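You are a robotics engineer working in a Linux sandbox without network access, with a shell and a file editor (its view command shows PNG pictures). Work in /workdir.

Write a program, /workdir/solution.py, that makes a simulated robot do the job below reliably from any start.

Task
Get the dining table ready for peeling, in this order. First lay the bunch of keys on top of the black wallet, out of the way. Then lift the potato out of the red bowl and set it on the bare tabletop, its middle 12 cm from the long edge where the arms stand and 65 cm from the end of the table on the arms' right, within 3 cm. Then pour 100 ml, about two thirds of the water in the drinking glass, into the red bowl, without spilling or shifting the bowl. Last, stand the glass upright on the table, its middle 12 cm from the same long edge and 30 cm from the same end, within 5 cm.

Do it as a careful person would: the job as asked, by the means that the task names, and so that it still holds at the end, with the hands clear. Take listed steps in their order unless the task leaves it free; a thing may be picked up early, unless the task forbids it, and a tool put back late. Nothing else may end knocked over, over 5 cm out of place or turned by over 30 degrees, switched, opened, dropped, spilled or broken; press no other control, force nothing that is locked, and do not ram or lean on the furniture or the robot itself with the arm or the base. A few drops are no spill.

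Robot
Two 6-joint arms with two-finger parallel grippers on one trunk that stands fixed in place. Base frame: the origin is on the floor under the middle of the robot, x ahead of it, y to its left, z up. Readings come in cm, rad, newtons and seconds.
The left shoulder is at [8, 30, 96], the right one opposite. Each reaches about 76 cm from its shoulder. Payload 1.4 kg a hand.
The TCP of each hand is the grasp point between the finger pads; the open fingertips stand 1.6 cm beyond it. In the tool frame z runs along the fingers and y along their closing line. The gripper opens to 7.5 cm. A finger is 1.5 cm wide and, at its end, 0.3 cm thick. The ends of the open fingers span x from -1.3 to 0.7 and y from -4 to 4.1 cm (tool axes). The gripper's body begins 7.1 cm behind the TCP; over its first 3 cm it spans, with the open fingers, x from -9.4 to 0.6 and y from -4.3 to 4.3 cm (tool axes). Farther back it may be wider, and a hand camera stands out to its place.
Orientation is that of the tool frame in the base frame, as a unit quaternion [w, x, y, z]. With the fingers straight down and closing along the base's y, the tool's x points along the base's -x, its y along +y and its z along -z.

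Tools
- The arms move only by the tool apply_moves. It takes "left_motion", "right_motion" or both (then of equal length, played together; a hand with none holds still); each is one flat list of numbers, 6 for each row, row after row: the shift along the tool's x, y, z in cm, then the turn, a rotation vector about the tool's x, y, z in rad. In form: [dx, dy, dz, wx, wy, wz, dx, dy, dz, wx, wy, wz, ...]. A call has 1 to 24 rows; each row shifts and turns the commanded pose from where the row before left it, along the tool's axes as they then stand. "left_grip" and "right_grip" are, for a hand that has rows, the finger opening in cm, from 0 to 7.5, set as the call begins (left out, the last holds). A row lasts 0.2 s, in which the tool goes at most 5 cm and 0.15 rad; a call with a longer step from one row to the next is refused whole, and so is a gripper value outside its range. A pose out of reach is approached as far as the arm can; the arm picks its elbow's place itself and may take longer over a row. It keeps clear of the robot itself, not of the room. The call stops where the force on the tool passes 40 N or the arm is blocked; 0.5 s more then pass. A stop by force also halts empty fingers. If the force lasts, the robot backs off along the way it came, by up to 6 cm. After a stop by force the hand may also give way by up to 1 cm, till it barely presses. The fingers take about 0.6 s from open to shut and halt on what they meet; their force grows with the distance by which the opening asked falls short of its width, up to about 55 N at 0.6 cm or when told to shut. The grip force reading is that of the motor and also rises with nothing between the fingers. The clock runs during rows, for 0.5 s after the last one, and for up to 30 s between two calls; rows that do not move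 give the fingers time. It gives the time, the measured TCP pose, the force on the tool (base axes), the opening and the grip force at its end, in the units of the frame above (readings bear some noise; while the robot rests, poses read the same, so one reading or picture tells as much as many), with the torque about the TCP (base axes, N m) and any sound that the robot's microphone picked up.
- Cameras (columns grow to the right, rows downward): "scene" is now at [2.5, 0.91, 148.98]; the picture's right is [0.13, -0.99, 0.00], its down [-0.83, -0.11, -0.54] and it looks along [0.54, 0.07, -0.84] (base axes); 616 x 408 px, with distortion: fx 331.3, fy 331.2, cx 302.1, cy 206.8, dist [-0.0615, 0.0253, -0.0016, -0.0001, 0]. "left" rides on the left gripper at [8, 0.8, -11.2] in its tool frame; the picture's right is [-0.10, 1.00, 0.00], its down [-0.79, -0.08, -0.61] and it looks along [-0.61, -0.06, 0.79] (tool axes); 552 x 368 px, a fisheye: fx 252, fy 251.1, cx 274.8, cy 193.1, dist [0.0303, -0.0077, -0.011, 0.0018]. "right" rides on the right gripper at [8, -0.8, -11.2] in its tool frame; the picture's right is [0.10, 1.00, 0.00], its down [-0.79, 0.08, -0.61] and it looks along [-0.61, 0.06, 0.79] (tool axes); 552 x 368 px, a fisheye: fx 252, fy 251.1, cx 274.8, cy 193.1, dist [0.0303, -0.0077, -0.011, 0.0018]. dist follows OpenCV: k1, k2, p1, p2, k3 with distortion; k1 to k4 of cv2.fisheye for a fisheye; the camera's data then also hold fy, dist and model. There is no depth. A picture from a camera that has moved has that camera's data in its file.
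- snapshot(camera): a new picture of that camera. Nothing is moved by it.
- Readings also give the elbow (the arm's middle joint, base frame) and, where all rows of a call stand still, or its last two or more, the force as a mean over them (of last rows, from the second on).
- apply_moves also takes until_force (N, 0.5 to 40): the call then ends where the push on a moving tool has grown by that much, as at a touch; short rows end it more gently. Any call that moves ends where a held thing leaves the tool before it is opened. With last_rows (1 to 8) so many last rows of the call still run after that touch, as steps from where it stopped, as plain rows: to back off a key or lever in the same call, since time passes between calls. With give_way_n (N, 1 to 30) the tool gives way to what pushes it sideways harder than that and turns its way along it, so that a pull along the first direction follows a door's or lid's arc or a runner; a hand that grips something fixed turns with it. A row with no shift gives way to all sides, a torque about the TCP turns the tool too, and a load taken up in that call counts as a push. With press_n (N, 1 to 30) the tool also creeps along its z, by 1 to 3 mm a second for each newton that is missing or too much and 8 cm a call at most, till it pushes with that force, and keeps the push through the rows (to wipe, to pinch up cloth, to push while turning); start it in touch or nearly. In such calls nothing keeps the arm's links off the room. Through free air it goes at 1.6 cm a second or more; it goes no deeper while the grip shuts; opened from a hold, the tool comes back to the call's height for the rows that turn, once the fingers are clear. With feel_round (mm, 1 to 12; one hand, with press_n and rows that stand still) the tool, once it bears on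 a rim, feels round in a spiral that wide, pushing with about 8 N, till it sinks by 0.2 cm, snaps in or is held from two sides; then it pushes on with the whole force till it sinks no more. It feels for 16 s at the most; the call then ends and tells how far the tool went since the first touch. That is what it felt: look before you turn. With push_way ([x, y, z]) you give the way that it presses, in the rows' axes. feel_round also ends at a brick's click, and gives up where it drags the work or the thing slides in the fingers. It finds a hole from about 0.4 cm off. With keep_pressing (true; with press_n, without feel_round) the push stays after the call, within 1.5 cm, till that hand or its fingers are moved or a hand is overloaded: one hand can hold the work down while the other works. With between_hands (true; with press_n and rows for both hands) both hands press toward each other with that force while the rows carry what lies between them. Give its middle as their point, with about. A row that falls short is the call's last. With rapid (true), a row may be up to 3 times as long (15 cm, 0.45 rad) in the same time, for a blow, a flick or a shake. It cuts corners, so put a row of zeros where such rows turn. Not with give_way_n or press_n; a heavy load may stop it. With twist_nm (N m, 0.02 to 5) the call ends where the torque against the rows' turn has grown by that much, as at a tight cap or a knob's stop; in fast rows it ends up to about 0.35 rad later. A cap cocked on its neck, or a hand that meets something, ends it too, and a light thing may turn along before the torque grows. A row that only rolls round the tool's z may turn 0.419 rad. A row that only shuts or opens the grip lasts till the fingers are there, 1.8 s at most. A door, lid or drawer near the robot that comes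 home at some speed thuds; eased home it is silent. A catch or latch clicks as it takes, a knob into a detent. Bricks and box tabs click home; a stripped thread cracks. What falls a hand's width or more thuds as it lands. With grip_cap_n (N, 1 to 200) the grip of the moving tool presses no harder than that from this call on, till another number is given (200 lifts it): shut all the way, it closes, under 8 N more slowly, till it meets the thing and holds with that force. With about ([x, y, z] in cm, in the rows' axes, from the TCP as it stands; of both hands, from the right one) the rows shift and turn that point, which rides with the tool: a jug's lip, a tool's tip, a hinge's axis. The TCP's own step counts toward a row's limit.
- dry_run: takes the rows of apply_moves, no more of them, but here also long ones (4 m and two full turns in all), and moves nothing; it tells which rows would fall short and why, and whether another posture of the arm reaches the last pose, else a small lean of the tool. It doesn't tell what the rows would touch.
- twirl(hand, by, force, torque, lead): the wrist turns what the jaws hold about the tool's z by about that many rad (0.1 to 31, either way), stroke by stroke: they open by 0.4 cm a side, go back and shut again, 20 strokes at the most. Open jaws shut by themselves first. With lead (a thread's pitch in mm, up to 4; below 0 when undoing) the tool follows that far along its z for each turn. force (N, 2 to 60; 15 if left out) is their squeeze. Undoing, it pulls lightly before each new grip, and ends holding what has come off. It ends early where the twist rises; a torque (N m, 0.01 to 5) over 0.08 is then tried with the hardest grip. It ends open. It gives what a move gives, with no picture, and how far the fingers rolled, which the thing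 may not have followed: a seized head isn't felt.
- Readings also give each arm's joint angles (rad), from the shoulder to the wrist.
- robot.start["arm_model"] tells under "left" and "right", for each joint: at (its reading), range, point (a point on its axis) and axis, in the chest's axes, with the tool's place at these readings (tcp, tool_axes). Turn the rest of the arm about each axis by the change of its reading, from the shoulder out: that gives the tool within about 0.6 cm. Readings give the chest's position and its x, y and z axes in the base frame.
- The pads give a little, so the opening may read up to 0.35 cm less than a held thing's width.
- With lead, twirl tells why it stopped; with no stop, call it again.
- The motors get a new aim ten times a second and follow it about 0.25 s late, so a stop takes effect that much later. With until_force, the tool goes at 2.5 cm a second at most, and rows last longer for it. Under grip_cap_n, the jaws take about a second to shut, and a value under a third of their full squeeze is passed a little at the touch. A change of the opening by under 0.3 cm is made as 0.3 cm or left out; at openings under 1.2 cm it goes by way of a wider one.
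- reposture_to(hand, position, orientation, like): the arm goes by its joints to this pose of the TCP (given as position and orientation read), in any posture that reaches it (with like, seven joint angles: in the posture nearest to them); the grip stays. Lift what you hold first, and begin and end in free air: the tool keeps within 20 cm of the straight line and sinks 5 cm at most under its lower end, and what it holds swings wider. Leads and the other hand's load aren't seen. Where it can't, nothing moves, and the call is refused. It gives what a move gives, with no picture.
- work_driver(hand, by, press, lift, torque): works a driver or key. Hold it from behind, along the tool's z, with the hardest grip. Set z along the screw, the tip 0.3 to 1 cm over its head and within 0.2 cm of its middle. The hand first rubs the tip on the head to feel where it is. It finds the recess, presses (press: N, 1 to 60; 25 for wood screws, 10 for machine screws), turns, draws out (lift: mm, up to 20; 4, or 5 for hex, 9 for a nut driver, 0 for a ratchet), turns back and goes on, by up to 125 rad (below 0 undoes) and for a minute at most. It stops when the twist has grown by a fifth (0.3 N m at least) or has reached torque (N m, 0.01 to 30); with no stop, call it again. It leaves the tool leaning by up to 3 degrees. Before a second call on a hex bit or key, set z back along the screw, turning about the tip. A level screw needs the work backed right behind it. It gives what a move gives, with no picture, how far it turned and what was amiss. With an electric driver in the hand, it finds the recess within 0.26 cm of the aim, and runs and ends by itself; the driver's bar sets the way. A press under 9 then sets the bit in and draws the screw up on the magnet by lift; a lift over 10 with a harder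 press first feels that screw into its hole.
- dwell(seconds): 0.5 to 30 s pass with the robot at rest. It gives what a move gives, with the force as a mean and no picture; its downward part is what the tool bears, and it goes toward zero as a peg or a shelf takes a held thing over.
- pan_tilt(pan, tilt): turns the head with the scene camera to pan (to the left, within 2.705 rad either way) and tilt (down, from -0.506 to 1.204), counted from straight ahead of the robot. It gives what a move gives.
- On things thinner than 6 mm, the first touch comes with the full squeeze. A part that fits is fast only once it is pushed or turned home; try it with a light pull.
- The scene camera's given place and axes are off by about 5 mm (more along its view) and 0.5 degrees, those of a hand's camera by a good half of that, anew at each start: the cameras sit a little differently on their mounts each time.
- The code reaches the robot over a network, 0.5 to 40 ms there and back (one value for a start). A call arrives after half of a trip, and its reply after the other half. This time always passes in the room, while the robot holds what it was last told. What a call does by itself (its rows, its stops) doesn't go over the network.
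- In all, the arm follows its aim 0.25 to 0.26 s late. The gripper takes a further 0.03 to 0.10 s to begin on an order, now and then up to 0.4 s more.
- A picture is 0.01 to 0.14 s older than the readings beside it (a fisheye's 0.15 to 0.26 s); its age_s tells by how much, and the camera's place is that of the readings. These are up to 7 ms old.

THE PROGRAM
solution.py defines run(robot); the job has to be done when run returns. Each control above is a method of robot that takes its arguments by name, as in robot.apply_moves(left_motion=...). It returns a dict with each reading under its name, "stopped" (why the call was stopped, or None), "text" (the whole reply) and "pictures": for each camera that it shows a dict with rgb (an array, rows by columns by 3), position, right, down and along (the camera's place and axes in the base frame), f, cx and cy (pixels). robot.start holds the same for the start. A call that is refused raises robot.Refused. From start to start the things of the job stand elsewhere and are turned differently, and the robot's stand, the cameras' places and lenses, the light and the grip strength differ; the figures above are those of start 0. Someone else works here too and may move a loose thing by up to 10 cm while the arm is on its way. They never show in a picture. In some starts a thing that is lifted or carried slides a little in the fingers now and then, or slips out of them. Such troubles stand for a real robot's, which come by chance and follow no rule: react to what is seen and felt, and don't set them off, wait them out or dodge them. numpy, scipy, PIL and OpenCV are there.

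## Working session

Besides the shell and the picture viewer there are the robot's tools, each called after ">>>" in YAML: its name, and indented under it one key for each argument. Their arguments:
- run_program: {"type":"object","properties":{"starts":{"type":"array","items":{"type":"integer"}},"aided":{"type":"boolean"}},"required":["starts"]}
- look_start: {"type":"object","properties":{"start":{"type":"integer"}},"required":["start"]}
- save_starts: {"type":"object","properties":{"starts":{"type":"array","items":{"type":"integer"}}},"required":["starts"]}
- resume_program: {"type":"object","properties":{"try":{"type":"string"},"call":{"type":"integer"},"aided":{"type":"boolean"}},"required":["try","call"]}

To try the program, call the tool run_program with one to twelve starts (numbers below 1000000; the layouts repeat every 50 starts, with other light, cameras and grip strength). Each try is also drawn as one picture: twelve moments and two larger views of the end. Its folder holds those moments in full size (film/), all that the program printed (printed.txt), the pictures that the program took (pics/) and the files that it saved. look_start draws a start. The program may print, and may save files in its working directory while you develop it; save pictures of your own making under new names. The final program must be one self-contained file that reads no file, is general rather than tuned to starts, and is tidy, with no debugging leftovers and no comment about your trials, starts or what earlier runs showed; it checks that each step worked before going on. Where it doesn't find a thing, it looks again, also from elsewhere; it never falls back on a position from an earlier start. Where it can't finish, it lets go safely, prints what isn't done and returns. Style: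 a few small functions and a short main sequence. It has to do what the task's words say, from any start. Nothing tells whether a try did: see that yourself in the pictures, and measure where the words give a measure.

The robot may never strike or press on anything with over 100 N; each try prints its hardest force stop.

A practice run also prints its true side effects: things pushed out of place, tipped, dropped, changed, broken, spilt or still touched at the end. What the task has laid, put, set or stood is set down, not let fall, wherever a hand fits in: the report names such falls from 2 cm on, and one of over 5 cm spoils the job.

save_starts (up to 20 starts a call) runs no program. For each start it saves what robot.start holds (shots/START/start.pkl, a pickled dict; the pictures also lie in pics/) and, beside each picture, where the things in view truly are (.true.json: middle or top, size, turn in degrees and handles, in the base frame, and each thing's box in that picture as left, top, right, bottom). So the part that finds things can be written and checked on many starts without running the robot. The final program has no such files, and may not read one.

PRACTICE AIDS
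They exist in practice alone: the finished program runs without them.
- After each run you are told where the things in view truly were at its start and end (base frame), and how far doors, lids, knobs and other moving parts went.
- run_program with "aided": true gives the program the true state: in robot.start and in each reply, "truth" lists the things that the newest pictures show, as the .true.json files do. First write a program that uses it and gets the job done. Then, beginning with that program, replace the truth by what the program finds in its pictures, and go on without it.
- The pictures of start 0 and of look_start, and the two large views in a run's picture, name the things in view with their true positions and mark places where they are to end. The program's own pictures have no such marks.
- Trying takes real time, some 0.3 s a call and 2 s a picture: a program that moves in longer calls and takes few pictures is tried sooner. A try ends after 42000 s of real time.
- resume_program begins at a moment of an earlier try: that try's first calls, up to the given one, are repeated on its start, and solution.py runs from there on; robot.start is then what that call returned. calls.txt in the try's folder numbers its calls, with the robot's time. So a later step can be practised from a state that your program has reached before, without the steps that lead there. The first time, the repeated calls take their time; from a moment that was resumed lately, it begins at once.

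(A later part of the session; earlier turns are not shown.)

```bash
cd /workdir/dev; cat p2_things.py
```

```text
# ---------------------------------------------------------------- the things

WOOD, STEEL, BLACK, RED = (140, 100, 78), (130, 128, 124), (42, 42, 42), (140, 30, 28)
BLUE, BRASS, PEEL = (65, 85, 150), (145, 115, 50), (150, 115, 62)


def tints(rgb):
    """Brightness, red over green and green over blue, all as logarithms."""
    return np.log(np.float32(rgb) + 15) @ np.float32([[0.12, 1, 0], [0.12, -1, 1], [0.12, 0, -1]])


class Sketch:
    """A low thing, found by its colours as seen from above. A pose is (x, y, z, yaw)."""

    def __init__(self, name, paint, ground, level, radius, height, sure, step=0.4):
        self.name, self.level, self.radius, self.height = name, TOP + level, radius, height
        self.step, self.yaws, self.sure = step, np.radians(np.arange(0, 360, 22.5)), sure
        x, y = np.mgrid[-9:9:0.05, -9:9:0.05]
        image = np.full(x.shape + (3,), ground, np.float32)
        for inside, colour in paint(x, y):
            image[inside] = colour
        near = cv2.distanceTransform(np.uint8((image == ground).all(2)), cv2.DIST_L2, 3) * 0.05 < 3 * step
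        every = (slice(None, None, round(step / 0.05)),) * 2
        self.points = xyz(x, y, 0)[every][near[every]]
        self.tints = tints(blur(image, 0.5 * step / 0.05))[every][near[every]]

    def likeness(self, view, image, poses):
        """Correlation with the picture for each pose."""
        points = poses[:, None, :3] + self.points @ turn(-poses[:, 3:] * UP)
        seen = sample(image, view.project(points))
        weight, seen = seen[..., 3:], seen[..., :3]
        total = weight.sum(1, keepdims=True) + 1e-6
        a, b = [t - (t * weight).sum(1, keepdims=True) / total for t in (seen, self.tints[None])]
        ab, aa, bb = [((t * weight).sum(1, keepdims=True) / total).sum((1, 2)) for t in (a * b, a * a, b * b)]
        return ab / np.sqrt((aa + 0.002) * (bb + 0.002)) * np.minimum(1, 1.3 * weight.mean((1, 2)))

    def find(self, view, low, high):
        """The best pose between two corners (x, y), and its likeness."""
        per_cm = view.focal[0] / norm(xyz(*(low + high) / 2, TOP) - view.place)
        coarse, fine = [np.dstack([tints(blur(view.rgb, max(0.5, k * self.step * per_cm))), view.clear])
                        for k in (0.6, 0.3)]
        xs, ys = [np.arange(a, b, 2 * self.step) for a, b in zip(low, high)]
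        pose = best_of(lambda p: self.likeness(view, coarse, p), grid(xs, ys, [self.level], self.yaws))
        return climb(lambda p: self.likeness(view, fine, p) - 0.02 * (p[:, 2] - self.level) ** 2,
                     pose, [self.step, self.step, 0.3, 0.15])


def paint_keys(x, y):
    """Three keys fanned out from a ring; the middle one points along x."""
    ring = np.hypot(x + 2.3, y)
    layers = [(abs(ring - 1.15) < 0.12, STEEL)]
    for angle, head, blade in ((-0.56, BLUE, STEEL), (0, STEEL, BRASS), (0.56, BLACK, STEEL)):
        along = (x + 2.3) * np.cos(angle) + y * np.sin(angle)
        aside = y * np.cos(angle) - (x + 2.3) * np.sin(angle)
        layers += [((abs(along - 4.2) < 1.45) & (abs(aside) < 0.42), blade),
                   ((along - 1.85) ** 4 + aside ** 4 < 1.15 ** 4, head)]
    return layers


class Solid:
    """A thing found by its cues: lines inside which a mix of the log colours is higher. A pose is (x, y, z, yaw)."""

    def __init__(self, name, cues, radius, height, rough, turns, sure):
        self.name, self.cues, self.radius, self.height = name, cues, radius, height
        self.rough, self.yaws, self.sure = rough, np.radians(np.arange(0, turns, 22.5)), sure

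    def matcher(self, view, sigma):
        """A function that scores feet and axes of the thing against a view, blurred by so many pixels."""
        slopes = [view.slopes(mix, sigma) for mix, _ in self.cues]

        def match(feet, axes):
            eye = np.einsum("nji,nj->ni", axes, view.place - feet)
            lines = {line: feet[:, None] + line(eye) @ axes.transpose(0, 2, 1) for _, line in self.cues}
            return np.mean([view.edge(slope, lines[line])[0].mean(1)
                            for slope, (_, line) in zip(slopes, self.cues)], 0)
        return match

    def standing(self, view, sigma):
        """A function that scores poses on the table."""
        match = self.matcher(view, sigma)
        return lambda poses: match(poses[:, :3], turn(poses[:, 3:4] * UP)) - 0.03 * (poses[:, 2] - TOP) ** 2

    def find(self, view, low, high):
        """The best pose (of the foot's middle) between two corners (x, y), and its score."""
        per_cm = view.focal[0] / norm(xyz(*(low + high) / 2, TOP) - view.place)
        step = 0.4 if len(self.yaws) == 1 and view.fisheye else 0.8
        xs, ys = [np.arange(a, b, step) for a, b in zip(low, high)]
        coarse = self.standing(view, max(1.5, 0.45 * step * per_cm))
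        pose = climb(coarse, best_of(coarse, grid(xs, ys, [TOP], self.yaws)), [0.4, 0.4, 0.3, 0.15], 10)[0]
        return climb(self.standing(view, max(1.0, self.rough * per_cm)), pose, [0.15, 0.15, 0.15, 0.05], 12)


def vessel(heights, radii):
    """The outline of a round vessel. Outlines run anticlockwise, for eyes given in the thing's own frame."""
    z = np.linspace(heights[0], heights[-1], 16)
    r = np.interp(z, heights, radii)

    def outline(eye):
        away, bearing = np.hypot(eye[:, :1], eye[:, 1:2]), np.arctan2(eye[:, 1:2], eye[:, :1])
        side = np.arccos(np.clip((r + np.gradient(r, z) * (eye[:, 2:] - z)) / away, -1, 1))
        sweep = np.linspace(0, 1, 16)[1:-1]
        rim = side[:, -1:] + sweep * (2 * np.pi * (eye[:, 2:] > z[-1]) - 2 * side[:, -1:])
        return np.concatenate([circle(r, bearing + side, z), circle(r[-1], bearing + rim, z[-1]),
                               circle(r, bearing - side, z)[:, ::-1]], 1)
    return outline


def box(length, width, height):
    corners = xyz([1, -1, -1, 1], [1, 1, -1, -1], 0) * [length / 2, width / 2, 0]
    sides = np.linspace(corners, np.roll(corners, -1, 0), 12, axis=1)[:, 1:-1]
    middles = sides.mean(1)

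    def outline(eye):
        far = eye @ middles.T < np.square(middles).sum(1)
        return (sides + far[..., None, None] * height * UP).reshape(len(eye), -1, 3)
    return outline


def egg(length, width, height):
    half, angles = np.array([length, width, height]) / 2, np.linspace(0, 2 * np.pi, 33)[:, None]

    def outline(eye):
        eye = (eye / half - UP)[:, None]
        away, aside = norm(eye)[..., None], np.cross(UP, eye)
        aside /= norm(aside)[..., None]
        ring = np.cos(angles) * aside + np.sin(angles) * np.cross(eye / away, aside)
        return (eye / away ** 2 + np.sqrt(np.maximum(1 - away ** -2, 0)) * ring + UP) * half
    return outline


def bore(height):
    """The glass's inner radius."""
    return 2.51 + 0.0514 * height


def water_floor(eye):
    """The near edge of the water's underside."""
    return circle(bore(GLASS_FLOOR), np.arctan2(eye[:, 1:2], eye[:, :1]) + np.linspace(-1.2, 1.2, 16), GLASS_FLOOR)


GLASS_FLOOR, GLASS_WALL = 0.85, vessel((0.3, 11), (2.82, 3.37))
WATER = (-1, 0.5, 0.5)                       # the colour mix that water raises

KEYS = Sketch("keys", paint_keys, WOOD, level=0.4, radius=3.7, height=0.7, sure=(0.5, 0.5))
KEYS_ON_WALLET = Sketch("keys", paint_keys, BLACK, level=2.2, radius=3.7, height=0.7, sure=(0.5, 0.5))
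WALLET = Solid("wallet", [((-1.5, 0, 1), box(11, 9.2, 1.8))],
               radius=6.5, height=1.8, rough=0.18, turns=180, sure=(0.66, 0.38))
POTATO = Solid("potato", [((-0.2, 1.4, -1), egg(8.2, 5.5, 4.4))],
               radius=4.2, height=4.4, rough=0.15, turns=180, sure=(0.55, 0.5))
BOWL = Solid("bowl", [((1, -0.6, -0.4), vessel((1.5, 3, 4.5, 5.9), (5.5, 6.35, 7.05, 7.48)))],
             radius=7.5, height=5.9, rough=0.07, turns=1, sure=(0.65, 0.62))
GLASS = Solid("glass", [((-1, 0, 0), GLASS_WALL), ((-1.3, 2, -1), GLASS_WALL), (WATER, water_floor)],
              radius=3.4, height=11, rough=0.08, turns=1, sure=(0.36, 0.36))


# ---------------------------------------------------------------- the water

def water_level(view, pose):
    """The height of the water's surface over the standing glass's foot, and how clearly it shows."""
    glass, slopes = GLASS.standing(view, 1.0), view.slopes(WATER, 1.0)

    def surface(fits):
        ring = circle(bore(fits[:, 4:]), np.linspace(0, 2 * np.pi, 40), fits[:, 4:])
        return view.edge(slopes, fits[:, None, :3] + ring)[0].mean(1)

    fit = best_of(surface, grid(*pose[:, None], np.arange(1.8, 10, 0.05)))
    fit = climb(lambda fits: 3 * glass(fits) + surface(fits), fit, [0.2, 0.2, 0.2, 0.01, 0.15])[0]
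    return fit[4], surface(fit[None])[0]


def held_glass(view, foot, axes):
    """How far the glass has slid in the fingers from a pose, along its own axes, and how well that fits."""
    def scorer(sigma):
        match = GLASS.matcher(view, sigma)
        return lambda slides: (match(foot + slides @ axes.T, np.tile(axes, (len(slides), 1, 1)))
                               - np.square(slides / [6, 2, 30]).sum(1))

    slide = best_of(scorer(3.5), grid(np.arange(-2, 2.1, 0.5), [0], np.arange(-5, 2, 0.25)))
    return climb(scorer(1.8), slide, [0.4, 0.15, 0.25])


def water_held(level, tilt=0.0):
    """The ml in the glass under a surface that meets its low side at that level."""
    edges = np.linspace(GLASS_FLOOR, level, 201)
    heights = (edges[1:] + edges[:-1]) / 2
    dry = np.clip((bore(level) - (level - heights) / np.tan(tilt + 1e-6)) / bore(heights), -1, 1)
    return np.diff(edges) @ (bore(heights) ** 2 * (np.arccos(dry) - dry * np.sqrt(1 - dry * dry)))


def tilt_to_keep(water):
    """The tilt at which so many ml stay in the glass."""
    return brentq(lambda tilt: water_held(GLASS.height, tilt) - max(water, 1), 0, np.pi / 2)
```

```bash
cd /workdir/dev; cat p3_arm.py
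```

```text
# ---------------------------------------------------------------- the arms

JOINTS = [0, 1, 3, 4, 5, 6]                  # the third reading is no joint
LOOSE = [0, 4, 5, 6]                         # joints whose readings are off, and by about how much
LOOSE_BY = np.radians([0.4, 4, 1.5, 4])
STICKING = np.radians([0.2, 0.6, 0, 0.35, 0.35, 0.25, 0.25])    # how far each joint trails its aim
PARKED = np.array([-1.2, 0.1, 0, 1.5, 0.9, 1.57, 0])
ELBOW, BENT = 3, 1.0                         # with less bend than this in its elbow the arm swings easily
OPEN = 7.5
CLEAR = 18.0                                 # at this height over the table the hand clears everything
FINGER_TIP = np.array([0.7, 0, 1.6])         # the corner that touches first, in tool axes
FINGER_EDGES = np.array([np.linspace(a, b, 16) for a, b in (
    ((-4.22, 3.75, -4), (-1.58, 3.75, 0.3)), ((0.7, 4.02, 1.5), (0.7, 4.36, -0.8)), ((0.7, 4.36, -0.8), (0.7, 5.7, -4.2)))])
FINGER_BODY = np.array([(0.9, 0, 1.9), (-1.6, 0, 1.9), (0.9, 0.6, 1.9), (0.9, 2.6, -4.5), (0.9, 2.8, -6.5), (-5.5, 0, -6.5)])


def hand_axes(heading, pitch):
    """Tool axes with the fingers along a heading, pitched down, and closing level."""
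    return Rotation.from_euler("ZY", [heading, np.pi / 2 + pitch]).as_matrix()


def eased(count):
    share = np.linspace(0, 1, count + 1)
    return share * share * (3 - 2 * share)


class Arm:
    """One arm. All poses are true ones: the joint offsets found so far are taken into account."""

    def __init__(self, robot, side):
        self.robot, self.side, self.state = robot, side, robot.start
        model, chest = robot.start["arm_model"][side], np.array(robot.start["chest position"])
        self.home, self.limits = np.array(model["at"]), np.array(model["range"])
        self.hinges, self.pivots = np.array(model["axis"]), model["point"] + chest
        self.home_tool = model["tcp"] + chest, turn(turn_of(np.transpose(model["tool_axes"])))
        self.offsets, self.lead, self.sightings = np.zeros(7), np.zeros(7), []
        self.mount = self.eye = self.load = None

    def read(self, name):
        return np.array(self.state[f"{self.side}_{name}"])

    def chain(self, joints):
        """Tool position and axes, and each joint's pivot and hinge, by the arm's model."""
        spin, shift, pivots, hinges = np.eye(3), np.zeros(3), [], []
        for step, pivot, hinge in zip(turn(self.hinges * (joints - self.home)[:, None]), self.pivots, self.hinges):
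            pivots.append(spin @ pivot + shift)
            hinges.append(spin @ hinge)
            spin, shift = spin @ step, shift + spin @ (pivot - step @ pivot)
        return spin @ self.home_tool[0] + shift, spin @ self.home_tool[1], np.array(pivots), np.array(hinges)

    def drift(self):
        """The offsets turn the hand everywhere, but leave its position right in the home posture."""
        return self.chain(self.home + self.offsets)[0] - self.home_tool[0]

    def pose(self):
        position, axes = self.chain(self.read("joint angles") + self.offsets)[:2]
        return position - self.drift(), axes

    def joints_for(self, position, axes, joints=None):
        """The joint readings at a pose, or None where it is out of reach."""
        joints, goal = np.array(self.home if joints is None else joints), position + self.drift()
        for _ in range(40):
            at, now, pivots, hinges = self.chain(joints + self.offsets)
            miss = np.r_[goal - at, 20 * turn_of(axes @ now.T)]
            if norm(miss) < 0.005:
                return joints
            rates = np.c_[np.cross(hinges, at - pivots), 20 * hinges][JOINTS]
            step = np.linalg.solve(rates @ rates.T + 0.3 * np.eye(6), rates @ miss)
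            joints[JOINTS] = np.clip(joints[JOINTS] + step * min(1, 0.4 / norm(step)),
                                     *(self.limits[JOINTS] + [0.04, -0.04]).T)
        return None

    def bend(self, position, axes):
        """The elbow's angle at a pose; zero where it is out of reach."""
        joints = self.joints_for(position, axes)
        return 0 if joints is None else joints[ELBOW]

    def bearing(self, point):
        return np.arctan2(point[1] - self.pivots[0, 1], point[0] - self.pivots[0, 0])

    def play(self, postures, grip=None, **options):
        """Go through a list of joint postures, one row each, aiming ahead by the joints' friction."""
        poses = []
        for joints, step in zip(postures, np.diff(postures, axis=0, prepend=postures[:1])):
            self.lead = np.clip(self.lead + 3 * step, -STICKING, STICKING)
            poses.append(self.chain(joints + self.lead)[:2])
        rows = [np.r_[a.T @ (q - p), turn_of(a.T @ b)] for (p, a), (q, b) in zip(poses, poses[1:])]
        if grip is not None:
            options[f"{self.side}_grip"] = float(grip)
        self.state = self.robot.apply_moves(**{f"{self.side}_motion": np.ravel(rows).tolist()}, **options)
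        if self.state["stopped"]:
            self.lead = np.zeros(7)
        return self.state["stopped"]

    def travel(self, posture_at, speed=12, spin=0.35, **options):
        """Follow a path of postures (a function of 0..1) at a mean speed in cm/s and rad/s, in gentle calls."""
        postures = np.array([posture_at(share) for share in np.linspace(0, 1, 9)])
        poses, bends = [self.chain(joints)[:2] for joints in postures], postures[:, ELBOW]
        rows = 40 * max(*(max(norm(q - p) / speed, norm(turn_of(b @ a.T)) / spin)
                          for (p, a), (q, b) in zip(poses, poses[1:])),
                        *abs(np.diff(bends)) / (0.3 * np.minimum(bends[1:], bends[:-1]) ** 2 + 0.05))
        calls = int(rows // 24) + 1
        for call in range(calls):
            shares = (call + eased(max(2, int(np.ceil(rows / calls))))) / calls
            stopped = self.play([posture_at(share) for share in shares], **options)
            if stopped:
                return stopped
        return None

    def swing(self, joints):
        start = self.read("joint angles")
        return self.travel(lambda share: start + share * (joints - start))

    def follow(self, pose_at, **options):
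        """Follow a path of poses (a function of 0..1), merging into it from where the hand is."""
        start = self.read("joint angles")

        def on_path(share):
            joints = self.joints_for(*pose_at(share), start)
            if joints is None:
                raise Failed(f"the {self.side} arm does not reach far enough")
            return joints

        joining = self.joints_for(*pose_at(0), start)
        off = 0 if joining is None else start - joining
        return self.travel(lambda share: on_path(share) + (1 - share) * off if share else start, **options)

    def move(self, position, axes=None, **options):
        here, now = self.pose()
        twist = np.zeros(3) if axes is None else turn_of(axes @ now.T)
        return self.follow(lambda share: (here + share * (position - here), turn(share * twist) @ now), **options)

    def settle(self, position, axes, within=0.25, **options):
        """Move, and make up for what the soft joints fall short."""
        for _ in range(5):
            stopped = self.move(position, axes, **options)
            here, now = self.pose()
            if stopped or max(norm(here - position), 12 * norm(turn_of(axes @ now.T))) < within:
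                break
        return stopped

    def within_reach(self, position, axes):
        """The position, drawn in toward the shoulder till the elbow is well bent."""
        for back in circle(np.arange(0, 15, 0.5), self.bearing(position), 0):
            if self.bend(position - back, axes) > BENT:
                return position - back
        raise Failed(f"the {self.side} arm does not reach far enough")

    def rise(self, height, **options):
        """Go up to a height over the table, if the hand is lower."""
        here, axes = self.pose()
        if here[2] < TOP + height - 1:
            return self.move(self.within_reach(xyz(*here[:2], TOP + height), axes), **options)

    def fly(self, position, axes):
        """Go to a pose; if it is not near, by way of a height that clears all the things."""
        if norm((position - self.pose()[0])[:2]) > 4:
            self.rise(CLEAR)
            self.swing(self.joints_for(self.within_reach(xyz(*position[:2], max(position[2], TOP + CLEAR)), axes), axes))
        if self.move(self.within_reach(position, axes), axes):
            raise Failed(f"the {self.side} arm is blocked")

    def park(self):
        if norm(self.read("joint angles") - PARKED) > 0.2:
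            self.rise(CLEAR)
            self.swing(PARKED)

    def poise(self, position, axes):
        self.settle(position + 2.2 * UP, axes, within=0.4, speed=5)

    def touch_down(self, position, axes, below, firm=0.45):
        """From just above, go down till the hand trails its aim by firm cm. Returns how much more it trails."""
        trail = 0
        for height in (1, -below, -below - 0.7, -below - 1.4):
            if self.move(position + height * UP, axes, speed=3):
                return 0
            trail = max(0, trail) + self.pose()[0][2] - position[2] - height
            if trail > firm + 0.45 * (height > 0):
                break
        return max(0, trail - firm)

    def rest(self, seconds):
        self.state = self.robot.dwell(seconds=seconds)

    def grip(self, width, rows=5, **options):
        self.play([self.read("joint angles")] * (rows + 1), width, **options)
        return float(self.read("width"))

    def look(self):
        """A picture from the hand's camera, with the gripper masked out."""
        self.rest(0.5)
        view = View(self.robot.snapshot(camera=self.side)["pictures"][self.side])
        position, axes = self.chain(self.read("joint angles"))[:2]
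        view.place, view.axes = axes.T @ (view.place - position), axes.T @ view.axes
        if self.mount is None:
            self.mount = mount_shift(view)
        view.place += self.mount
        for side in (1, -1):
            view.hide((FINGER_BODY + [0, self.read("width") / 2 - 0.15, 0]) * [1, side, 1], 3)
        view.hide(grid([1.0, -9.4], [-6.3, -3, 0, 3, 6.3], [-5.4, -8, -11]), 3)
        self.eye = view.place, view.axes
        return self.placed(view)

    def placed(self, view):
        position, axes = self.pose()
        view.place, view.axes = position + axes @ self.eye[0], axes @ self.eye[1]
        return view

    def calibrate(self, view):
        """Refit the joint offsets, with the orientation that the room's lines give in one more view."""
        axes = true_axes(view, 4 if len(self.sightings) > 1 else 13) @ self.eye[1].T
        self.sightings.append((self.read("joint angles"), axes))

        def misses(loose):
            self.offsets[LOOSE] = loose
            off = [turn_of(self.chain(joints + self.offsets)[1] @ seen.T) for joints, seen in self.sightings]
            return np.r_[np.ravel(off) / np.radians(0.3), 0.5 * loose / LOOSE_BY]

        self.offsets[LOOSE] = least_squares(misses, self.offsets[LOOSE], loss="soft_l1", x_scale=0.01).x
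        return self.placed(view)


def mount_shift(view):
    """How far a hand camera sits off its given place, by the open fingers' outline (view in tool axes)."""
    edges, shift = np.concatenate([FINGER_EDGES, FINGER_EDGES * [1, -1, 1]]), np.zeros(3)
    for sigma, spread in ((2.5, 0.25), (1.0, 0.1)):
        slopes = view.slopes(GREY, sigma)
        shift = climb(lambda s: abs(view.edge(slopes, edges - s[:, None, None])[0]).mean((1, 2))
                      - 0.1 * np.square(s).sum(1), shift, [spread] * 3, 12)[0]
    return shift
```

```bash
cd /workdir/dev; cat p4_job.py; cat dbg.py; cat mk.sh
```

```text
# ---------------------------------------------------------------- the scene

HEAD_AIMS = ((0.0, 0.3), (0.35, 0.95), (-0.5, 0.95), (0.0, 0.85))
HAND_HULL = np.concatenate([np.linspace(a, b, 5) * [1, side, 1] for side in (1, -1) for a, b in (
    ((0.7, 4.1, 1.6), (0.7, 6.3, -6)), ((0.7, 6.3, -7), (0.7, 0, -7)), ((3, 3.5, -9), (10.2, 3.5, -12.3)),
    ((10.2, 0, -12.3), (4, 3.5, -24)))])


def hull_of(thing, margin=0.0):
    heights = np.array([[-margin], [thing.height + margin]])
    return circle(thing.radius + margin, np.arange(0, 6.3, 0.3), heights).reshape(-1, 3)


class Scene:
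    """The two arms, the table, and where each thing on it was last seen."""

    def __init__(self, robot):
        self.robot, self.left, self.right = robot, Arm(robot, "left"), Arm(robot, "right")
        self.corner, self.head_lean, self.head_drop = None, np.eye(3), 0.0
        self.poses, self.fallen, self.water_at_first, self.water = {}, set(), None, None

    def head_view(self, pan, tilt):
        self.robot.pan_tilt(pan=pan, tilt=tilt)
        self.robot.dwell(seconds=0.5)
        view = View(self.robot.snapshot(camera="scene")["pictures"]["scene"])
        view.place, view.axes = view.place - self.head_drop * UP, view.axes @ self.head_lean
        return view

    def measure_table(self):
        """Find the table's corner, and with it the errors of the head camera's mount."""
        views = [self.head_view(*aim) for aim in HEAD_AIMS]
        lean = turn(np.median([turn_of(view.axes.T @ true_axes(view, 3)) for view in views], 0))
        for view in views:
            view.axes = view.axes @ lean
        corner, fit = find_table(views)
        if fit < 0.2:
            raise Failed("the table is not in sight")
        self.corner, self.head_lean, self.head_drop = corner[:2], lean, corner[2] - TOP

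    def find(self, view, thing, near, within, looks=None):
        """Search the part of the table that the arms reach, or round a spot. Notes the pose if the thing is there."""
        low, high = self.corner + 1, np.array([82, self.corner[1] + TABLE_LENGTH - 1])
        if near is not None:
            low, high = np.maximum(low, near[:2] - within), np.minimum(high, near[:2] + within)
        pose, score = (looks or thing).find(view, low, high)
        if score > thing.sure[view.fisheye]:
            self.poses[thing] = pose
        return score > thing.sure[view.fisheye]

    def lookouts(self):
        """Views of the table, each with the spot round which to search it: the head's first, then the hands'."""
        for aim in HEAD_AIMS[:0:-1]:
            yield self.head_view(*aim), None
        for arm, out in ((self.left, 1), (self.right, -1)):
            self.wake(arm)
            for y in (10 * out, 38 * out):
                arm.fly(xyz(self.corner[0] - 2, y, TOP + 20), hand_axes(0, 1.05))
                yield self.hand_view(arm), np.array([self.corner[0] + 15, y])
            arm.park()

    def survey(self, needed):
        """Park the arms and find the things anew, looking from elsewhere for needed ones. Returns those not found."""
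        self.left.park()
        self.right.park()
        if self.corner is None:
            self.measure_table()
        missing = [BOWL, POTATO, WALLET, KEYS, GLASS]
        for view, near in self.lookouts():
            for thing in list(missing):
                if thing is GLASS:
                    self.hide_things(view, {WALLET, BOWL} - set(missing))
                laid = thing is KEYS and WALLET in self.poses
                if (laid and self.find(view, KEYS, self.poses[WALLET], 5, KEYS_ON_WALLET)
                        or self.find(view, thing, near, 20)):
                    missing.remove(thing)
            if not needed.intersection(missing):
                break
        self.left.park()
        self.right.park()
        return needed.intersection(missing)

    def hide_things(self, view, things, margin=2):
        for thing in set(things) & set(self.poses):
            view.hide(self.place(thing) + hull_of(thing, 0.3), margin)

    def place(self, thing):
        return xyz(*self.poses[thing][:2], TOP)

    def apart(self, thing, point):
        return norm(self.poses[thing][:2] - point[:2])

    def goal(self, from_edge, from_end):
        return xyz(*(self.corner + [from_edge, from_end]), TOP)

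    def wake(self, arm):
        """Before its first use, an arm looks at the room from two poses to learn its joint offsets."""
        out = np.sign(arm.pivots[0, 1])
        for x, y, heading, pitch in ((36, 26, 0, 0.7), (38, 20, -0.44, 0.87))[len(arm.sightings):]:
            arm.swing(arm.joints_for(xyz(x, out * y, TOP + 24), hand_axes(out * heading, pitch)))
            arm.calibrate(arm.look())

    def hand_view(self, arm):
        """A picture from the hand, with what it holds masked out; it also refines the joint offsets."""
        view = arm.look()
        if arm.load:
            view.hide(arm.load.hull(*arm.pose()), 3)
        room = copy.deepcopy(view)
        self.hide_things(room, self.poses, 6)
        arm.calibrate(room)
        return arm.placed(view)

    def confirms(self, view, thing, within=2.0):
        """Find a thing again in a view from the hand, and tell whether it is still about where it was."""
        before = self.poses[thing]
        return self.find(view, thing, before, 13) and self.apart(thing, before) < within

    def gap(self, arm, position, axes, ignored=()):
        """How near a pose brings the hand, or its load, to the things."""
        points, gaps = position + HAND_HULL @ axes.T, [np.inf]
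        if arm.load:
            points = np.r_[points, arm.load.hull(position, axes)]
        for thing in set(self.poses) - set(ignored):
            offsets = points - self.place(thing)
            gaps.append(np.maximum(norm(offsets[:, :2]) - thing.radius, offsets[:, 2] - thing.height).min())
        return min(gaps)

    def choose(self, arm, options, ignored=()):
        """Of some (cost, position, axes), the cheapest pose that the arm reaches with room round the hand."""
        costs = [cost + 3 * max(0, 2 - self.gap(arm, *pose, ignored)) ** 2 for cost, *pose in options]
        best, lowest = None, np.inf
        for index in np.argsort(costs):
            if costs[index] > lowest:
                break
            position, axes = options[index][1:]
            bend = min(arm.bend(position + circle(0.5, arm.bearing(position), up), axes) for up in (-2, 2.5))
            cost = costs[index] + 10 * max(0, BENT - bend) ** 2
            if bend > 0.4 and cost < lowest:
                best, lowest = (position, axes), cost
        if best is None:
            raise Failed(f"the {arm.side} arm does not reach far enough")
        return best

    def able_arm(self, point, plan):
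        """The arm nearer to a point, or else the other, if it can do what a plan asks."""
        for arm in sorted((self.left, self.right), key=lambda arm: norm(point - arm.pivots[0])):
            self.wake(arm)
            with contextlib.suppress(Failed):
                plan(arm)
                return arm
            arm.park()
        raise Failed("neither arm reaches far enough")

    def close_in(self, arm, thing, plan, back, up, pitch=None):
        """Hover behind a planned pose and look, if need be from aside too. Returns the pose and the view."""
        for aside, farther in ((0, 0), (0, 0), (0.4, 3), (-0.4, 3), (0, 5)):
            position, axes = plan(arm)
            heading = heading_of(axes) + aside
            arm.fly(position - circle(back + farther, heading, -up - farther),
                    hand_axes(heading, pitch or -np.arcsin(axes[2, 2])))
            view = self.hand_view(arm)
            if self.confirms(view, thing):
                return *plan(arm), view
        raise Failed(f"the hand's camera does not find the {thing.name}")


# ---------------------------------------------------------------- holding and setting down

def heading_of(axes):
    return np.arctan2(-axes[0, 1], axes[1, 1])


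def off_line(angle):
    """The angle between two lines, within a quarter turn."""
    return (angle + np.pi / 2) % np.pi - np.pi / 2


class Load:
    """What a hand holds: its foot and its axes in tool axes, and a bare spot where it could be left."""

    def __init__(self, thing, foot, axes, refuge):
        self.thing, self.foot, self.axes, self.refuge = thing, foot, axes, refuge

    def hull(self, position, axes):
        return position + (self.foot + hull_of(self.thing, 0.3) @ self.axes.T) @ axes.T

    def hand_pose(self, foot, axes):
        """The hand's pose that gives the load this pose."""
        return foot - axes @ self.axes.T @ self.foot, axes @ self.axes.T


def reach_round(arm, thing, start, position, axes):
    """Line up at a start, and move the open fingers from there round a thing."""
    arm.settle(start, axes, within=0.35)
    if arm.move(position, axes, speed=5) or norm(arm.pose()[0] - position) > 1.5:
        raise Failed(f"the fingers do not get round the {thing.name}")
    if norm(arm.pose()[0] - position) > 0.5:
        arm.move(position, axes)
    arm.rest(1.5)


def take(scene, arm, thing, foot, forces, refuge):
    """Shut the fingers on a thing, with one force after the other."""
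    for force in forces:
        arm.grip(0, 5, grip_cap_n=force)
    position, axes = arm.pose()
    arm.load = Load(thing, axes.T @ (foot - position) * [1, 0, 1], axes.T @ turn(heading_of(axes) * UP), refuge)
    del scene.poses[thing]
    scene.fallen.discard(thing)
    check_hold(arm)


def holds(arm):
    return arm.load and arm.read("width") > 0.1 + 0.3 * arm.load.thing.height and arm.read("gripper_force") > 2


def check_hold(arm):
    if not holds(arm):
        raise Failed(f"the hand does not hold the {arm.load.thing.name}")


def lift(arm, height):
    """Raise the load till its foot is that high over the table."""
    position, axes = arm.pose()
    position[2] = TOP + height - (axes @ arm.load.foot)[2]
    arm.settle(arm.within_reach(position, axes), axes, within=0.7, speed=5)
    check_hold(arm)


def carry(arm, position, axes):
    stopped = arm.move(arm.within_reach(position, axes), axes, speed=8, spin=0.25)
    check_hold(arm)
    if stopped:
        raise Failed(f"carrying the {arm.load.thing.name} is stopped: {stopped}")


def ferry(scene, arm, position, axes):
    """Carry the load over to above a pose, as low as the things on the way allow."""
    here, now = arm.pose()
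    way = [(here + share * (position - here), turn(share * turn_of(axes @ now.T)) @ now)
           for share in np.linspace(0, 1, 12)]
    for height in np.arange(2.5, 13, 0.5):
        z = TOP + height - (axes @ arm.load.foot)[2]
        if z > position[2] + 2 and min(scene.gap(arm, xyz(*p[:2], z), a) for p, a in way) > 1.3:
            break
    if abs(z - here[2]) > 0.7:
        lift(arm, height)
    carry(arm, xyz(*position[:2], z), axes)


def landing(scene, arm, goal, slack, ignored=()):
    """The hand's pose that stands its load at a goal, or up to slack beside it."""
    leans = [0] if arm.load.thing is GLASS else [0, 0.05, 0.1]
    options = [(aside ** 2 + 15 * lean + 2 * (x * x + y * y), *arm.load.hand_pose(
        goal + slack * xyz(x, y, 0), turn((arm.bearing(goal) + aside) * UP) @ turn([0, -lean, 0])))
        for aside, lean, x, y in grid(np.arange(-0.75, 0.8, 0.15), leans, *[np.linspace(-1, 1, 5)] * 2)
        if np.hypot(x, y) <= 1]
    return scene.choose(arm, options, ignored)


def set_down(scene, arm, position, axes):
    """Lower the load onto a pose below it till it stands, ease off, open, and draw the hand back."""
    arm.poise(position, axes)
    check_hold(arm)
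    excess = arm.touch_down(position, axes, 0.7, firm=1.6 if arm.load.thing is GLASS else 0.45)
    arm.move(arm.pose()[0] + excess * UP, speed=3)
    scene.poses[arm.load.thing] = np.r_[position + axes @ arm.load.foot, 0]
    release(arm)


def put(scene, arm, goal, slack):
    """Carry the load to a goal on the table, and set it down there or up to slack beside it."""
    ferry(scene, arm, *landing(scene, arm, goal, slack))
    if arm.load.thing is GLASS:
        check_glass(scene, arm)
    set_down(scene, arm, *landing(scene, arm, goal, slack))


def release(arm):
    """Open the fingers, and draw them away: up from a flat thing, back from a tall one."""
    here, axes = arm.pose()
    thing, arm.load = arm.load and arm.load.thing, None
    arm.grip(min(OPEN, arm.read("width") + 2.5))
    arm.move(here + (circle(-9, heading_of(axes), 2) if thing is GLASS else 3 * UP - 4 * axes[:, 2]), speed=5)
    arm.grip(OPEN, 2)


def let_go(scene, arm):
    """After trouble: leave what the hand still holds on a bare spot, and get the hand clear."""
    for slack in (3, 6):
        try:
            if holds(arm):
                put(scene, arm, arm.load.refuge, slack)
        except (Failed, scene.robot.Refused) as trouble:
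            print("While setting down:", trouble)
    if arm.load:
        scene.fallen.add(arm.load.thing)
    if arm.load or arm.pose()[0][2] < TOP + GLASS.height:
        release(arm)


# ---------------------------------------------------------------- the keys

KEY_GRIPS = np.radians([20, 68, 112])        # angles from the fingers to the bunch at which it sits firm
TABLE_MIDDLE = (8, 70)                       # a spot that both arms reach


def keys_grasp(scene, arm):
    keys, yaw = scene.place(KEYS), scene.poses[KEYS][3]
    options = []
    for aside, pitch, short in grid(np.radians(np.arange(-60, 61, 4)), np.radians([42, 38]), [0, 1, 2]):
        axes = hand_axes(arm.bearing(keys) + aside, pitch)
        skew = abs(off_line(yaw - heading_of(axes) - KEY_GRIPS)).min()
        options.append((min(30 * skew ** 2, 4) + 0.7 * aside ** 2 - 8 * pitch + 3 * short,
                        keys - circle(1, yaw, 0) - circle(short, heading_of(axes), 0) - axes @ FINGER_TIP, axes))
    return scene.choose(arm, options, [KEYS])


def lay_keys(scene):
    plan = functools.partial(keys_grasp, scene)
    arm = scene.able_arm(scene.place(WALLET), plan)
    position, axes, _ = scene.close_in(arm, KEYS, plan, 5, 11)
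    arm.move(position + circle(-1, heading_of(axes), 4), axes)
    arm.poise(position, axes)
    arm.touch_down(position, axes, 0.9)
    take(scene, arm, KEYS, scene.place(KEYS), (8, 25), scene.goal(*TABLE_MIDDLE))
    for _ in range(3):
        position, axes = landing(scene, arm, scene.place(WALLET) + WALLET.height * UP, 2, [WALLET])
        ferry(scene, arm, position, axes)
        if scene.confirms(scene.hand_view(arm), WALLET):
            return set_down(scene, arm, position, axes)
    raise Failed("the hand's camera does not find the wallet")


def keys_are_laid(scene):
    return scene.apart(KEYS, scene.place(WALLET)) < 3.3


# ---------------------------------------------------------------- the potato

POTATO_GOAL = (12, 65)
POTATO_GRIP = 2.1                            # height of the grasp over the potato's underside
BOWL_FLOOR = 0.5


def potato_grasp(scene, arm, potato, ignored, short):
    """Along the potato, and so far short of its middle."""
    along = arm.bearing(potato) + off_line(scene.poses[POTATO][3] - arm.bearing(potato))
    options = [(20 * aside ** 2 - 8 * pitch + beside ** 2,
                potato + turn(along * UP) @ [-short, short * beside, POTATO_GRIP], hand_axes(along + aside, pitch))
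               for aside, pitch, beside in grid(np.linspace(-0.4, 0.4, 9), [0.77, 0.72, 0.66], [-0.5, 0, 0.5])]
    return scene.choose(arm, options, ignored)


def move_potato(scene):
    """The head camera shows how the potato lies in the bowl, the hand's camera just where the bowl is.

    A potato that lies on the table with no room for the fingers is first drawn free by its end.
    """
    guide, floor = (BOWL, BOWL_FLOOR) if scene.apart(POTATO, scene.place(BOWL)) < 5.5 else (POTATO, 0)
    goal, seen, cramped = scene.goal(*POTATO_GOAL), scene.place(guide), False
    offset = scene.place(POTATO) - seen + circle(-1.5 * floor, np.arctan2(seen[1], seen[0]), floor)

    def plan(arm):
        if scene.apart(guide, seen) > 3:
            raise Failed(f"the {guide.name} has been moved")
        return potato_grasp(scene, arm, scene.place(guide) + offset, [POTATO, guide], 2.5 * cramped)

    arm = scene.able_arm(seen, plan)
    cramped = scene.gap(arm, *plan(arm), [POTATO, guide]) < -0.7 and seen[0] > scene.corner[0] + 10
    position, axes, _ = scene.close_in(arm, guide, plan, 8, 11)
    reach_round(arm, POTATO, position - 5 * axes[:, 2], position, axes)
    take(scene, arm, POTATO, position - POTATO_GRIP * UP, [10 if cramped else 25], goal)
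    if cramped:
        arm.move(position - circle(5, heading_of(axes), 0), speed=3)
        release(arm)
    else:
        put(scene, arm, goal, 1.4)


def potato_is_set(scene):
    return POTATO not in scene.fallen and scene.apart(POTATO, scene.goal(*POTATO_GOAL)) < 2.3


# ---------------------------------------------------------------- the glass

POUR, POUR_SHORT = 100.0, 15.0               # ml to pour, and the shortfall that calls for more
WRIST_LAG = 0.033                            # rad by which the loaded wrist ends short of its aim
LINGERING = 10.0                             # ml that still stand above the lip when the glass is righted
GLASS_GOAL = (12, 30)


def glass_grasp(scene, arm):
    """As low on the glass as the hand's camera allows."""
    glass, options = scene.place(GLASS), []
    for aside, pitch in grid(np.arange(-0.9, 1, 0.1), [0.47, 0.42, 0.37, 0.32]):
        axes = hand_axes(arm.bearing(glass) + aside, pitch)
        options.append((2 * aside ** 2 - 10 * pitch, glass + (1.7 - (HAND_HULL @ axes[2]).min()) * UP, axes))
    return scene.choose(arm, options, [GLASS])


def gauge_water(scene, arm):
    """Look down on the standing glass, and note how much water it holds."""
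    for back, up in ((12, 11), (10, 9), (14, 14)):
        view = scene.close_in(arm, GLASS, functools.partial(glass_grasp, scene), back, up, pitch=0.78)[2]
        level, clearness = water_level(view, scene.poses[GLASS])
        if clearness > 0.35:
            scene.water = water_held(level)
            scene.water_at_first = scene.water_at_first or scene.water
            return
    raise Failed("the water's surface does not show")


def pick_glass(scene, arm):
    position, axes, _ = scene.close_in(arm, GLASS, functools.partial(glass_grasp, scene), 9, 3)
    reach_round(arm, GLASS, position - circle(5.5, heading_of(axes), 0), position, axes)
    take(scene, arm, GLASS, scene.place(GLASS), (8, 35), scene.goal(*GLASS_GOAL))
    lift(arm, 2.5)
    check_glass(scene, arm)


def check_glass(scene, arm):
    """See how the glass now sits in the fingers. Returns the view."""
    view, (position, axes), load = scene.hand_view(arm), arm.pose(), arm.load
    whole = copy.copy(view)
    whole.unmask()
    slide, fit = held_glass(whole, position + axes @ load.foot, axes @ load.axes)
    if fit > 0.25 and norm(slide) > 0.5:
        load.foot = load.foot + load.axes @ slide
    return view


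def pouring_pose(load, bowl, heading, way, tilt):
    """The hand's pose with the glass tilted one way (an angle from the heading), and its lip over the bowl."""
    tilted = turn(heading * UP) @ turn(circle(tilt, way + np.pi / 2, 0))
    height = BOWL.height + 2 + (GLASS.height - 1) * np.cos(tilt)
    lip = bowl + circle(-2 - 5 * np.cos(tilt) ** 4, heading + way, height)
    return load.hand_pose(lip - tilted @ circle(GLASS.radius, way, GLASS.height), tilted)


def pouring_path(scene, arm):
    """The hand's pose for each tilt: to the left and, where the arm reaches, ahead, so the water misses the finger."""
    bowl = scene.place(BOWL)
    for way, aside in grid([1.1, 1.25, 1.4, 1.55], [0, 0.15, -0.15]):
        path = functools.partial(pouring_pose, arm.load, bowl, arm.bearing(bowl) + aside, way)
        if min(arm.bend(*path(tilt)) for tilt in (1.4, 1, 0.5, 0)) > 0.85:
            return path
    raise Failed("the bowl is out of reach")


def tip(arm, path, tilt, spin):
    start = np.arccos(min(1, arm.pose()[1][2] @ arm.load.axes[:, 2]))
    return arm.follow(lambda share: path(start + share * (tilt - start)), spin=spin)


def wait_by_bowl(scene, arm):
    """Bring the glass beside the bowl, and see just where the bowl is and how the glass sits."""
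    for _ in range(3):
        facing = turn((arm.bearing(scene.place(BOWL)) - 0.15) * UP)
        ferry(scene, arm, *arm.load.hand_pose(scene.place(BOWL) + facing @ [-5, -13.5, 0], facing))
        if scene.confirms(check_glass(scene, arm), BOWL, 2.5):
            return
    raise Failed("the hand's camera does not find the bowl")


def pour(scene, arm):
    """Tip the glass briskly, since a trickle runs down its outside, till just the rest stays in it."""
    wait_by_bowl(scene, arm)
    if -arm.load.foot @ arm.load.axes[:, 2] > 8:
        raise Failed("the glass has slid too far down in the fingers")
    path = pouring_path(scene, arm)
    lift(arm, BOWL.height + 1.5)
    carry(arm, *path(0))
    run_up = tilt_to_keep(scene.water) - 0.25
    last = tilt_to_keep(scene.water_at_first - POUR - LINGERING) + WRIST_LAG
    if not (tip(arm, path, run_up, 0.25) or arm.settle(*path(run_up), within=0.5) or tip(arm, path, last, 0.22)):
        arm.rest(1)
    tip(arm, path, 0, 0.3)
    check_hold(arm)


def pour_and_stand(scene):
    arm = scene.right
    scene.wake(arm)
    gauge_water(scene, arm)
    if water_is_poured(scene) and glass_is_stood(scene):
        return
    pick_glass(scene, arm)
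    if not water_is_poured(scene):
        pour(scene, arm)
    put(scene, arm, scene.goal(*GLASS_GOAL), 3)
    gauge_water(scene, arm)


def water_is_poured(scene):
    return scene.water is not None and scene.water_at_first - scene.water > POUR - POUR_SHORT


def glass_is_stood(scene):
    return scene.apart(GLASS, scene.goal(*GLASS_GOAL)) < 4.2


# ---------------------------------------------------------------- the job

Step = collections.namedtuple("Step", "name things do is_done")
STEPS = (Step("lay the keys on the wallet", {KEYS, WALLET}, lay_keys, keys_are_laid),
         Step("set the potato on the table", {POTATO, BOWL}, move_potato, potato_is_set),
         Step("pour the water into the bowl", {GLASS, BOWL}, pour_and_stand, water_is_poured),
         Step("stand the glass in its place", {GLASS}, pour_and_stand, glass_is_stood))


def run(robot):
    scene, to_do = Scene(robot), STEPS
    for attempts_left in range(14, -1, -1):
        try:
            lost = scene.survey(set().union(*(step.things for step in to_do)))
            if lost:
                print("Not found:", ", ".join(thing.name for thing in lost))
                break
            to_do = [step for step in STEPS if not step.is_done(scene)]
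            if not (to_do and attempts_left):
                break
            to_do[0].do(scene)
        except (Failed, robot.Refused) as trouble:
            print("Trouble:", trouble)
            let_go(scene, scene.left)
            let_go(scene, scene.right)
    print("Not done: " + "; ".join(step.name for step in to_do) if to_do else "The table is ready.")


import pickle,time as _t
np.set_printoptions(precision=2,suppress=True,linewidth=170)
NAMES={'keys':'bunch of keys'}
class Rec:
    def __init__(s,robot):
        s.r=robot; s.log=[('start',{},robot.start)]; s.start=robot.start; s.Refused=robot.Refused; s.truth={}; s.note(robot.start); s.views=[]
    def note(s,o): s.truth.update({t['name']:t for t in o.get('truth') or []})
    def __getattr__(s,n):
        def f(**k):
            o=getattr(s.r,n)(**k); s.log.append((n,k,o)); s.note(o)
            if o.get('stopped'): print('   [call',len(s.log)-1,'stopped:',o['stopped'],']')
            if 'sound' in o.get('text','').lower(): print('   [call',len(s.log)-1,[l for l in o['text'].split('\n') if 'sound' in l.lower()],']')
            return o
        return f
    def save(s): pickle.dump(s.log,open('log.pkl','wb')); pickle.dump(s.views,open('views.pkl','wb'))
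REC=[None]
def N(): return len(REC[0].log)-1
def show(a,tag=''):
    p,R=a.pose(); print(N(),tag,a.side,'t',a.state['time'],'at',p,'ypr',Rotation.from_matrix(R@hand_axes(0,0).T).as_euler('ZYX',degrees=True),'w',a.read('width'),a.read('gripper_force'))
def keep(view,tag):
    d=dict(view.__dict__); d['rgb']=np.uint8(d['rgb']); d['clear']=np.uint8(d['clear']); REC[0].views.append((N(),tag,d,dict(REC[0].truth)))
def _wrapfind(cls):
    f=cls.find
    def g(s,view,lo,hi):
        p,q=f(s,view,lo,hi); t=REC[0].truth.get(NAMES.get(s.name,s.name))
        e=np.r_[p[:2]-t['centre'][:2],p[2]-79,(np.degrees(p[3])-t['yaw']+90)%180-90] if t else p
        if view.fisheye or q<s.sure[0]+.1 and s is not KEYS_ON_WALLET or (t and q>s.sure[0] and norm(e[:2])>1.2): print(N(),'  hand' if view.fisheye else '  head',s.name,'q %.2f'%q,e,'at',p[:2])
        if view.fisheye or s is BOWL: keep(view,s.name)
        return p,q
    cls.find=g
_wrapfind(Sketch); _wrapfind(Solid)
def _trace(name,after):
    f=globals()[name]
    def g(*a,**k):
        o=f(*a,**k); after(o,*a); return o
    globals()[name]=g
_trace('water_level',lambda o,*a:print(N(),'  level %.2f q %.2f ml %.1f'%(*o,water_held(o[0]))))
_trace('find_table',lambda o,*a:print(N(),'table',o[0]-(np.array(REC[0].truth['dining table']['top'])-[41,70,0] if REC[0].truth else 0),'%.2f'%o[1]))
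_trace('set_down',lambda o,sc,arm,*a:print(N(),'set down at',a[0]))
_hv=Scene.hand_view
def hv(s,arm):
    v=_hv(s,arm)
    if arm.load and arm.load.thing is GLASS: keep(v,'held'); REC[0].views[-1][2].update(hand=arm.pose(),load=(arm.load.foot,arm.load.axes))
    return v
Scene.hand_view=hv
def _hg(o,view,foot,axes):
    t=REC[0].truth.get('glass'); print(N(),'  held slide',o[0],'q %.2f'%o[1],'tilt %.1f'%np.degrees(np.arccos(axes[2,2])),*([t['tilt'],'err',foot+axes@(o[0]+5.5*UP)-t['centre']] if t else []))
_trace('held_glass',_hg)
_trace('tip',lambda o,arm,path,tilt,spin:spin==.22 and print(N(),'tip %.1f -> %.1f' % (np.degrees(tilt), np.degrees(np.arccos((arm.pose()[1] @ arm.load.axes)[2, 2]))), arm.pose()[0] - path(tilt)[0],np.round(path.args[2:],2)))
_take=take
def take(scene,arm,thing,foot,*a):
    t=REC[0].truth.get(NAMES.get(thing.name,thing.name)); p,A=arm.pose()
    try: _take(scene,arm,thing,foot,*a)
    finally: print(N(),'took',thing.name,arm.side,'tcp-truth',p-t['centre'] if t else p,'then',arm.pose()[0]-p,'w',arm.read('width'),'pitch %.0f'%np.degrees(-np.arcsin(A[2,2])),*(['delta %.0f'%((t['yaw']-np.degrees(heading_of(A)))%360)] if t else []))
_run=run
def run(robot):
    robot=REC[0]=Rec(robot); t=_t.process_time()
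    try: _run(robot)
    finally: robot.save(); print('calls',N(),'cpu %.0f'%(_t.process_time()-t))
#!/bin/sh
cd /workdir/dev; cat p1_see.py p2_things.py p3_arm.py p4_job.py > sol.py; cat sol.py "$@" > ../solution.py; python3 -m py_compile ../solution.py
```

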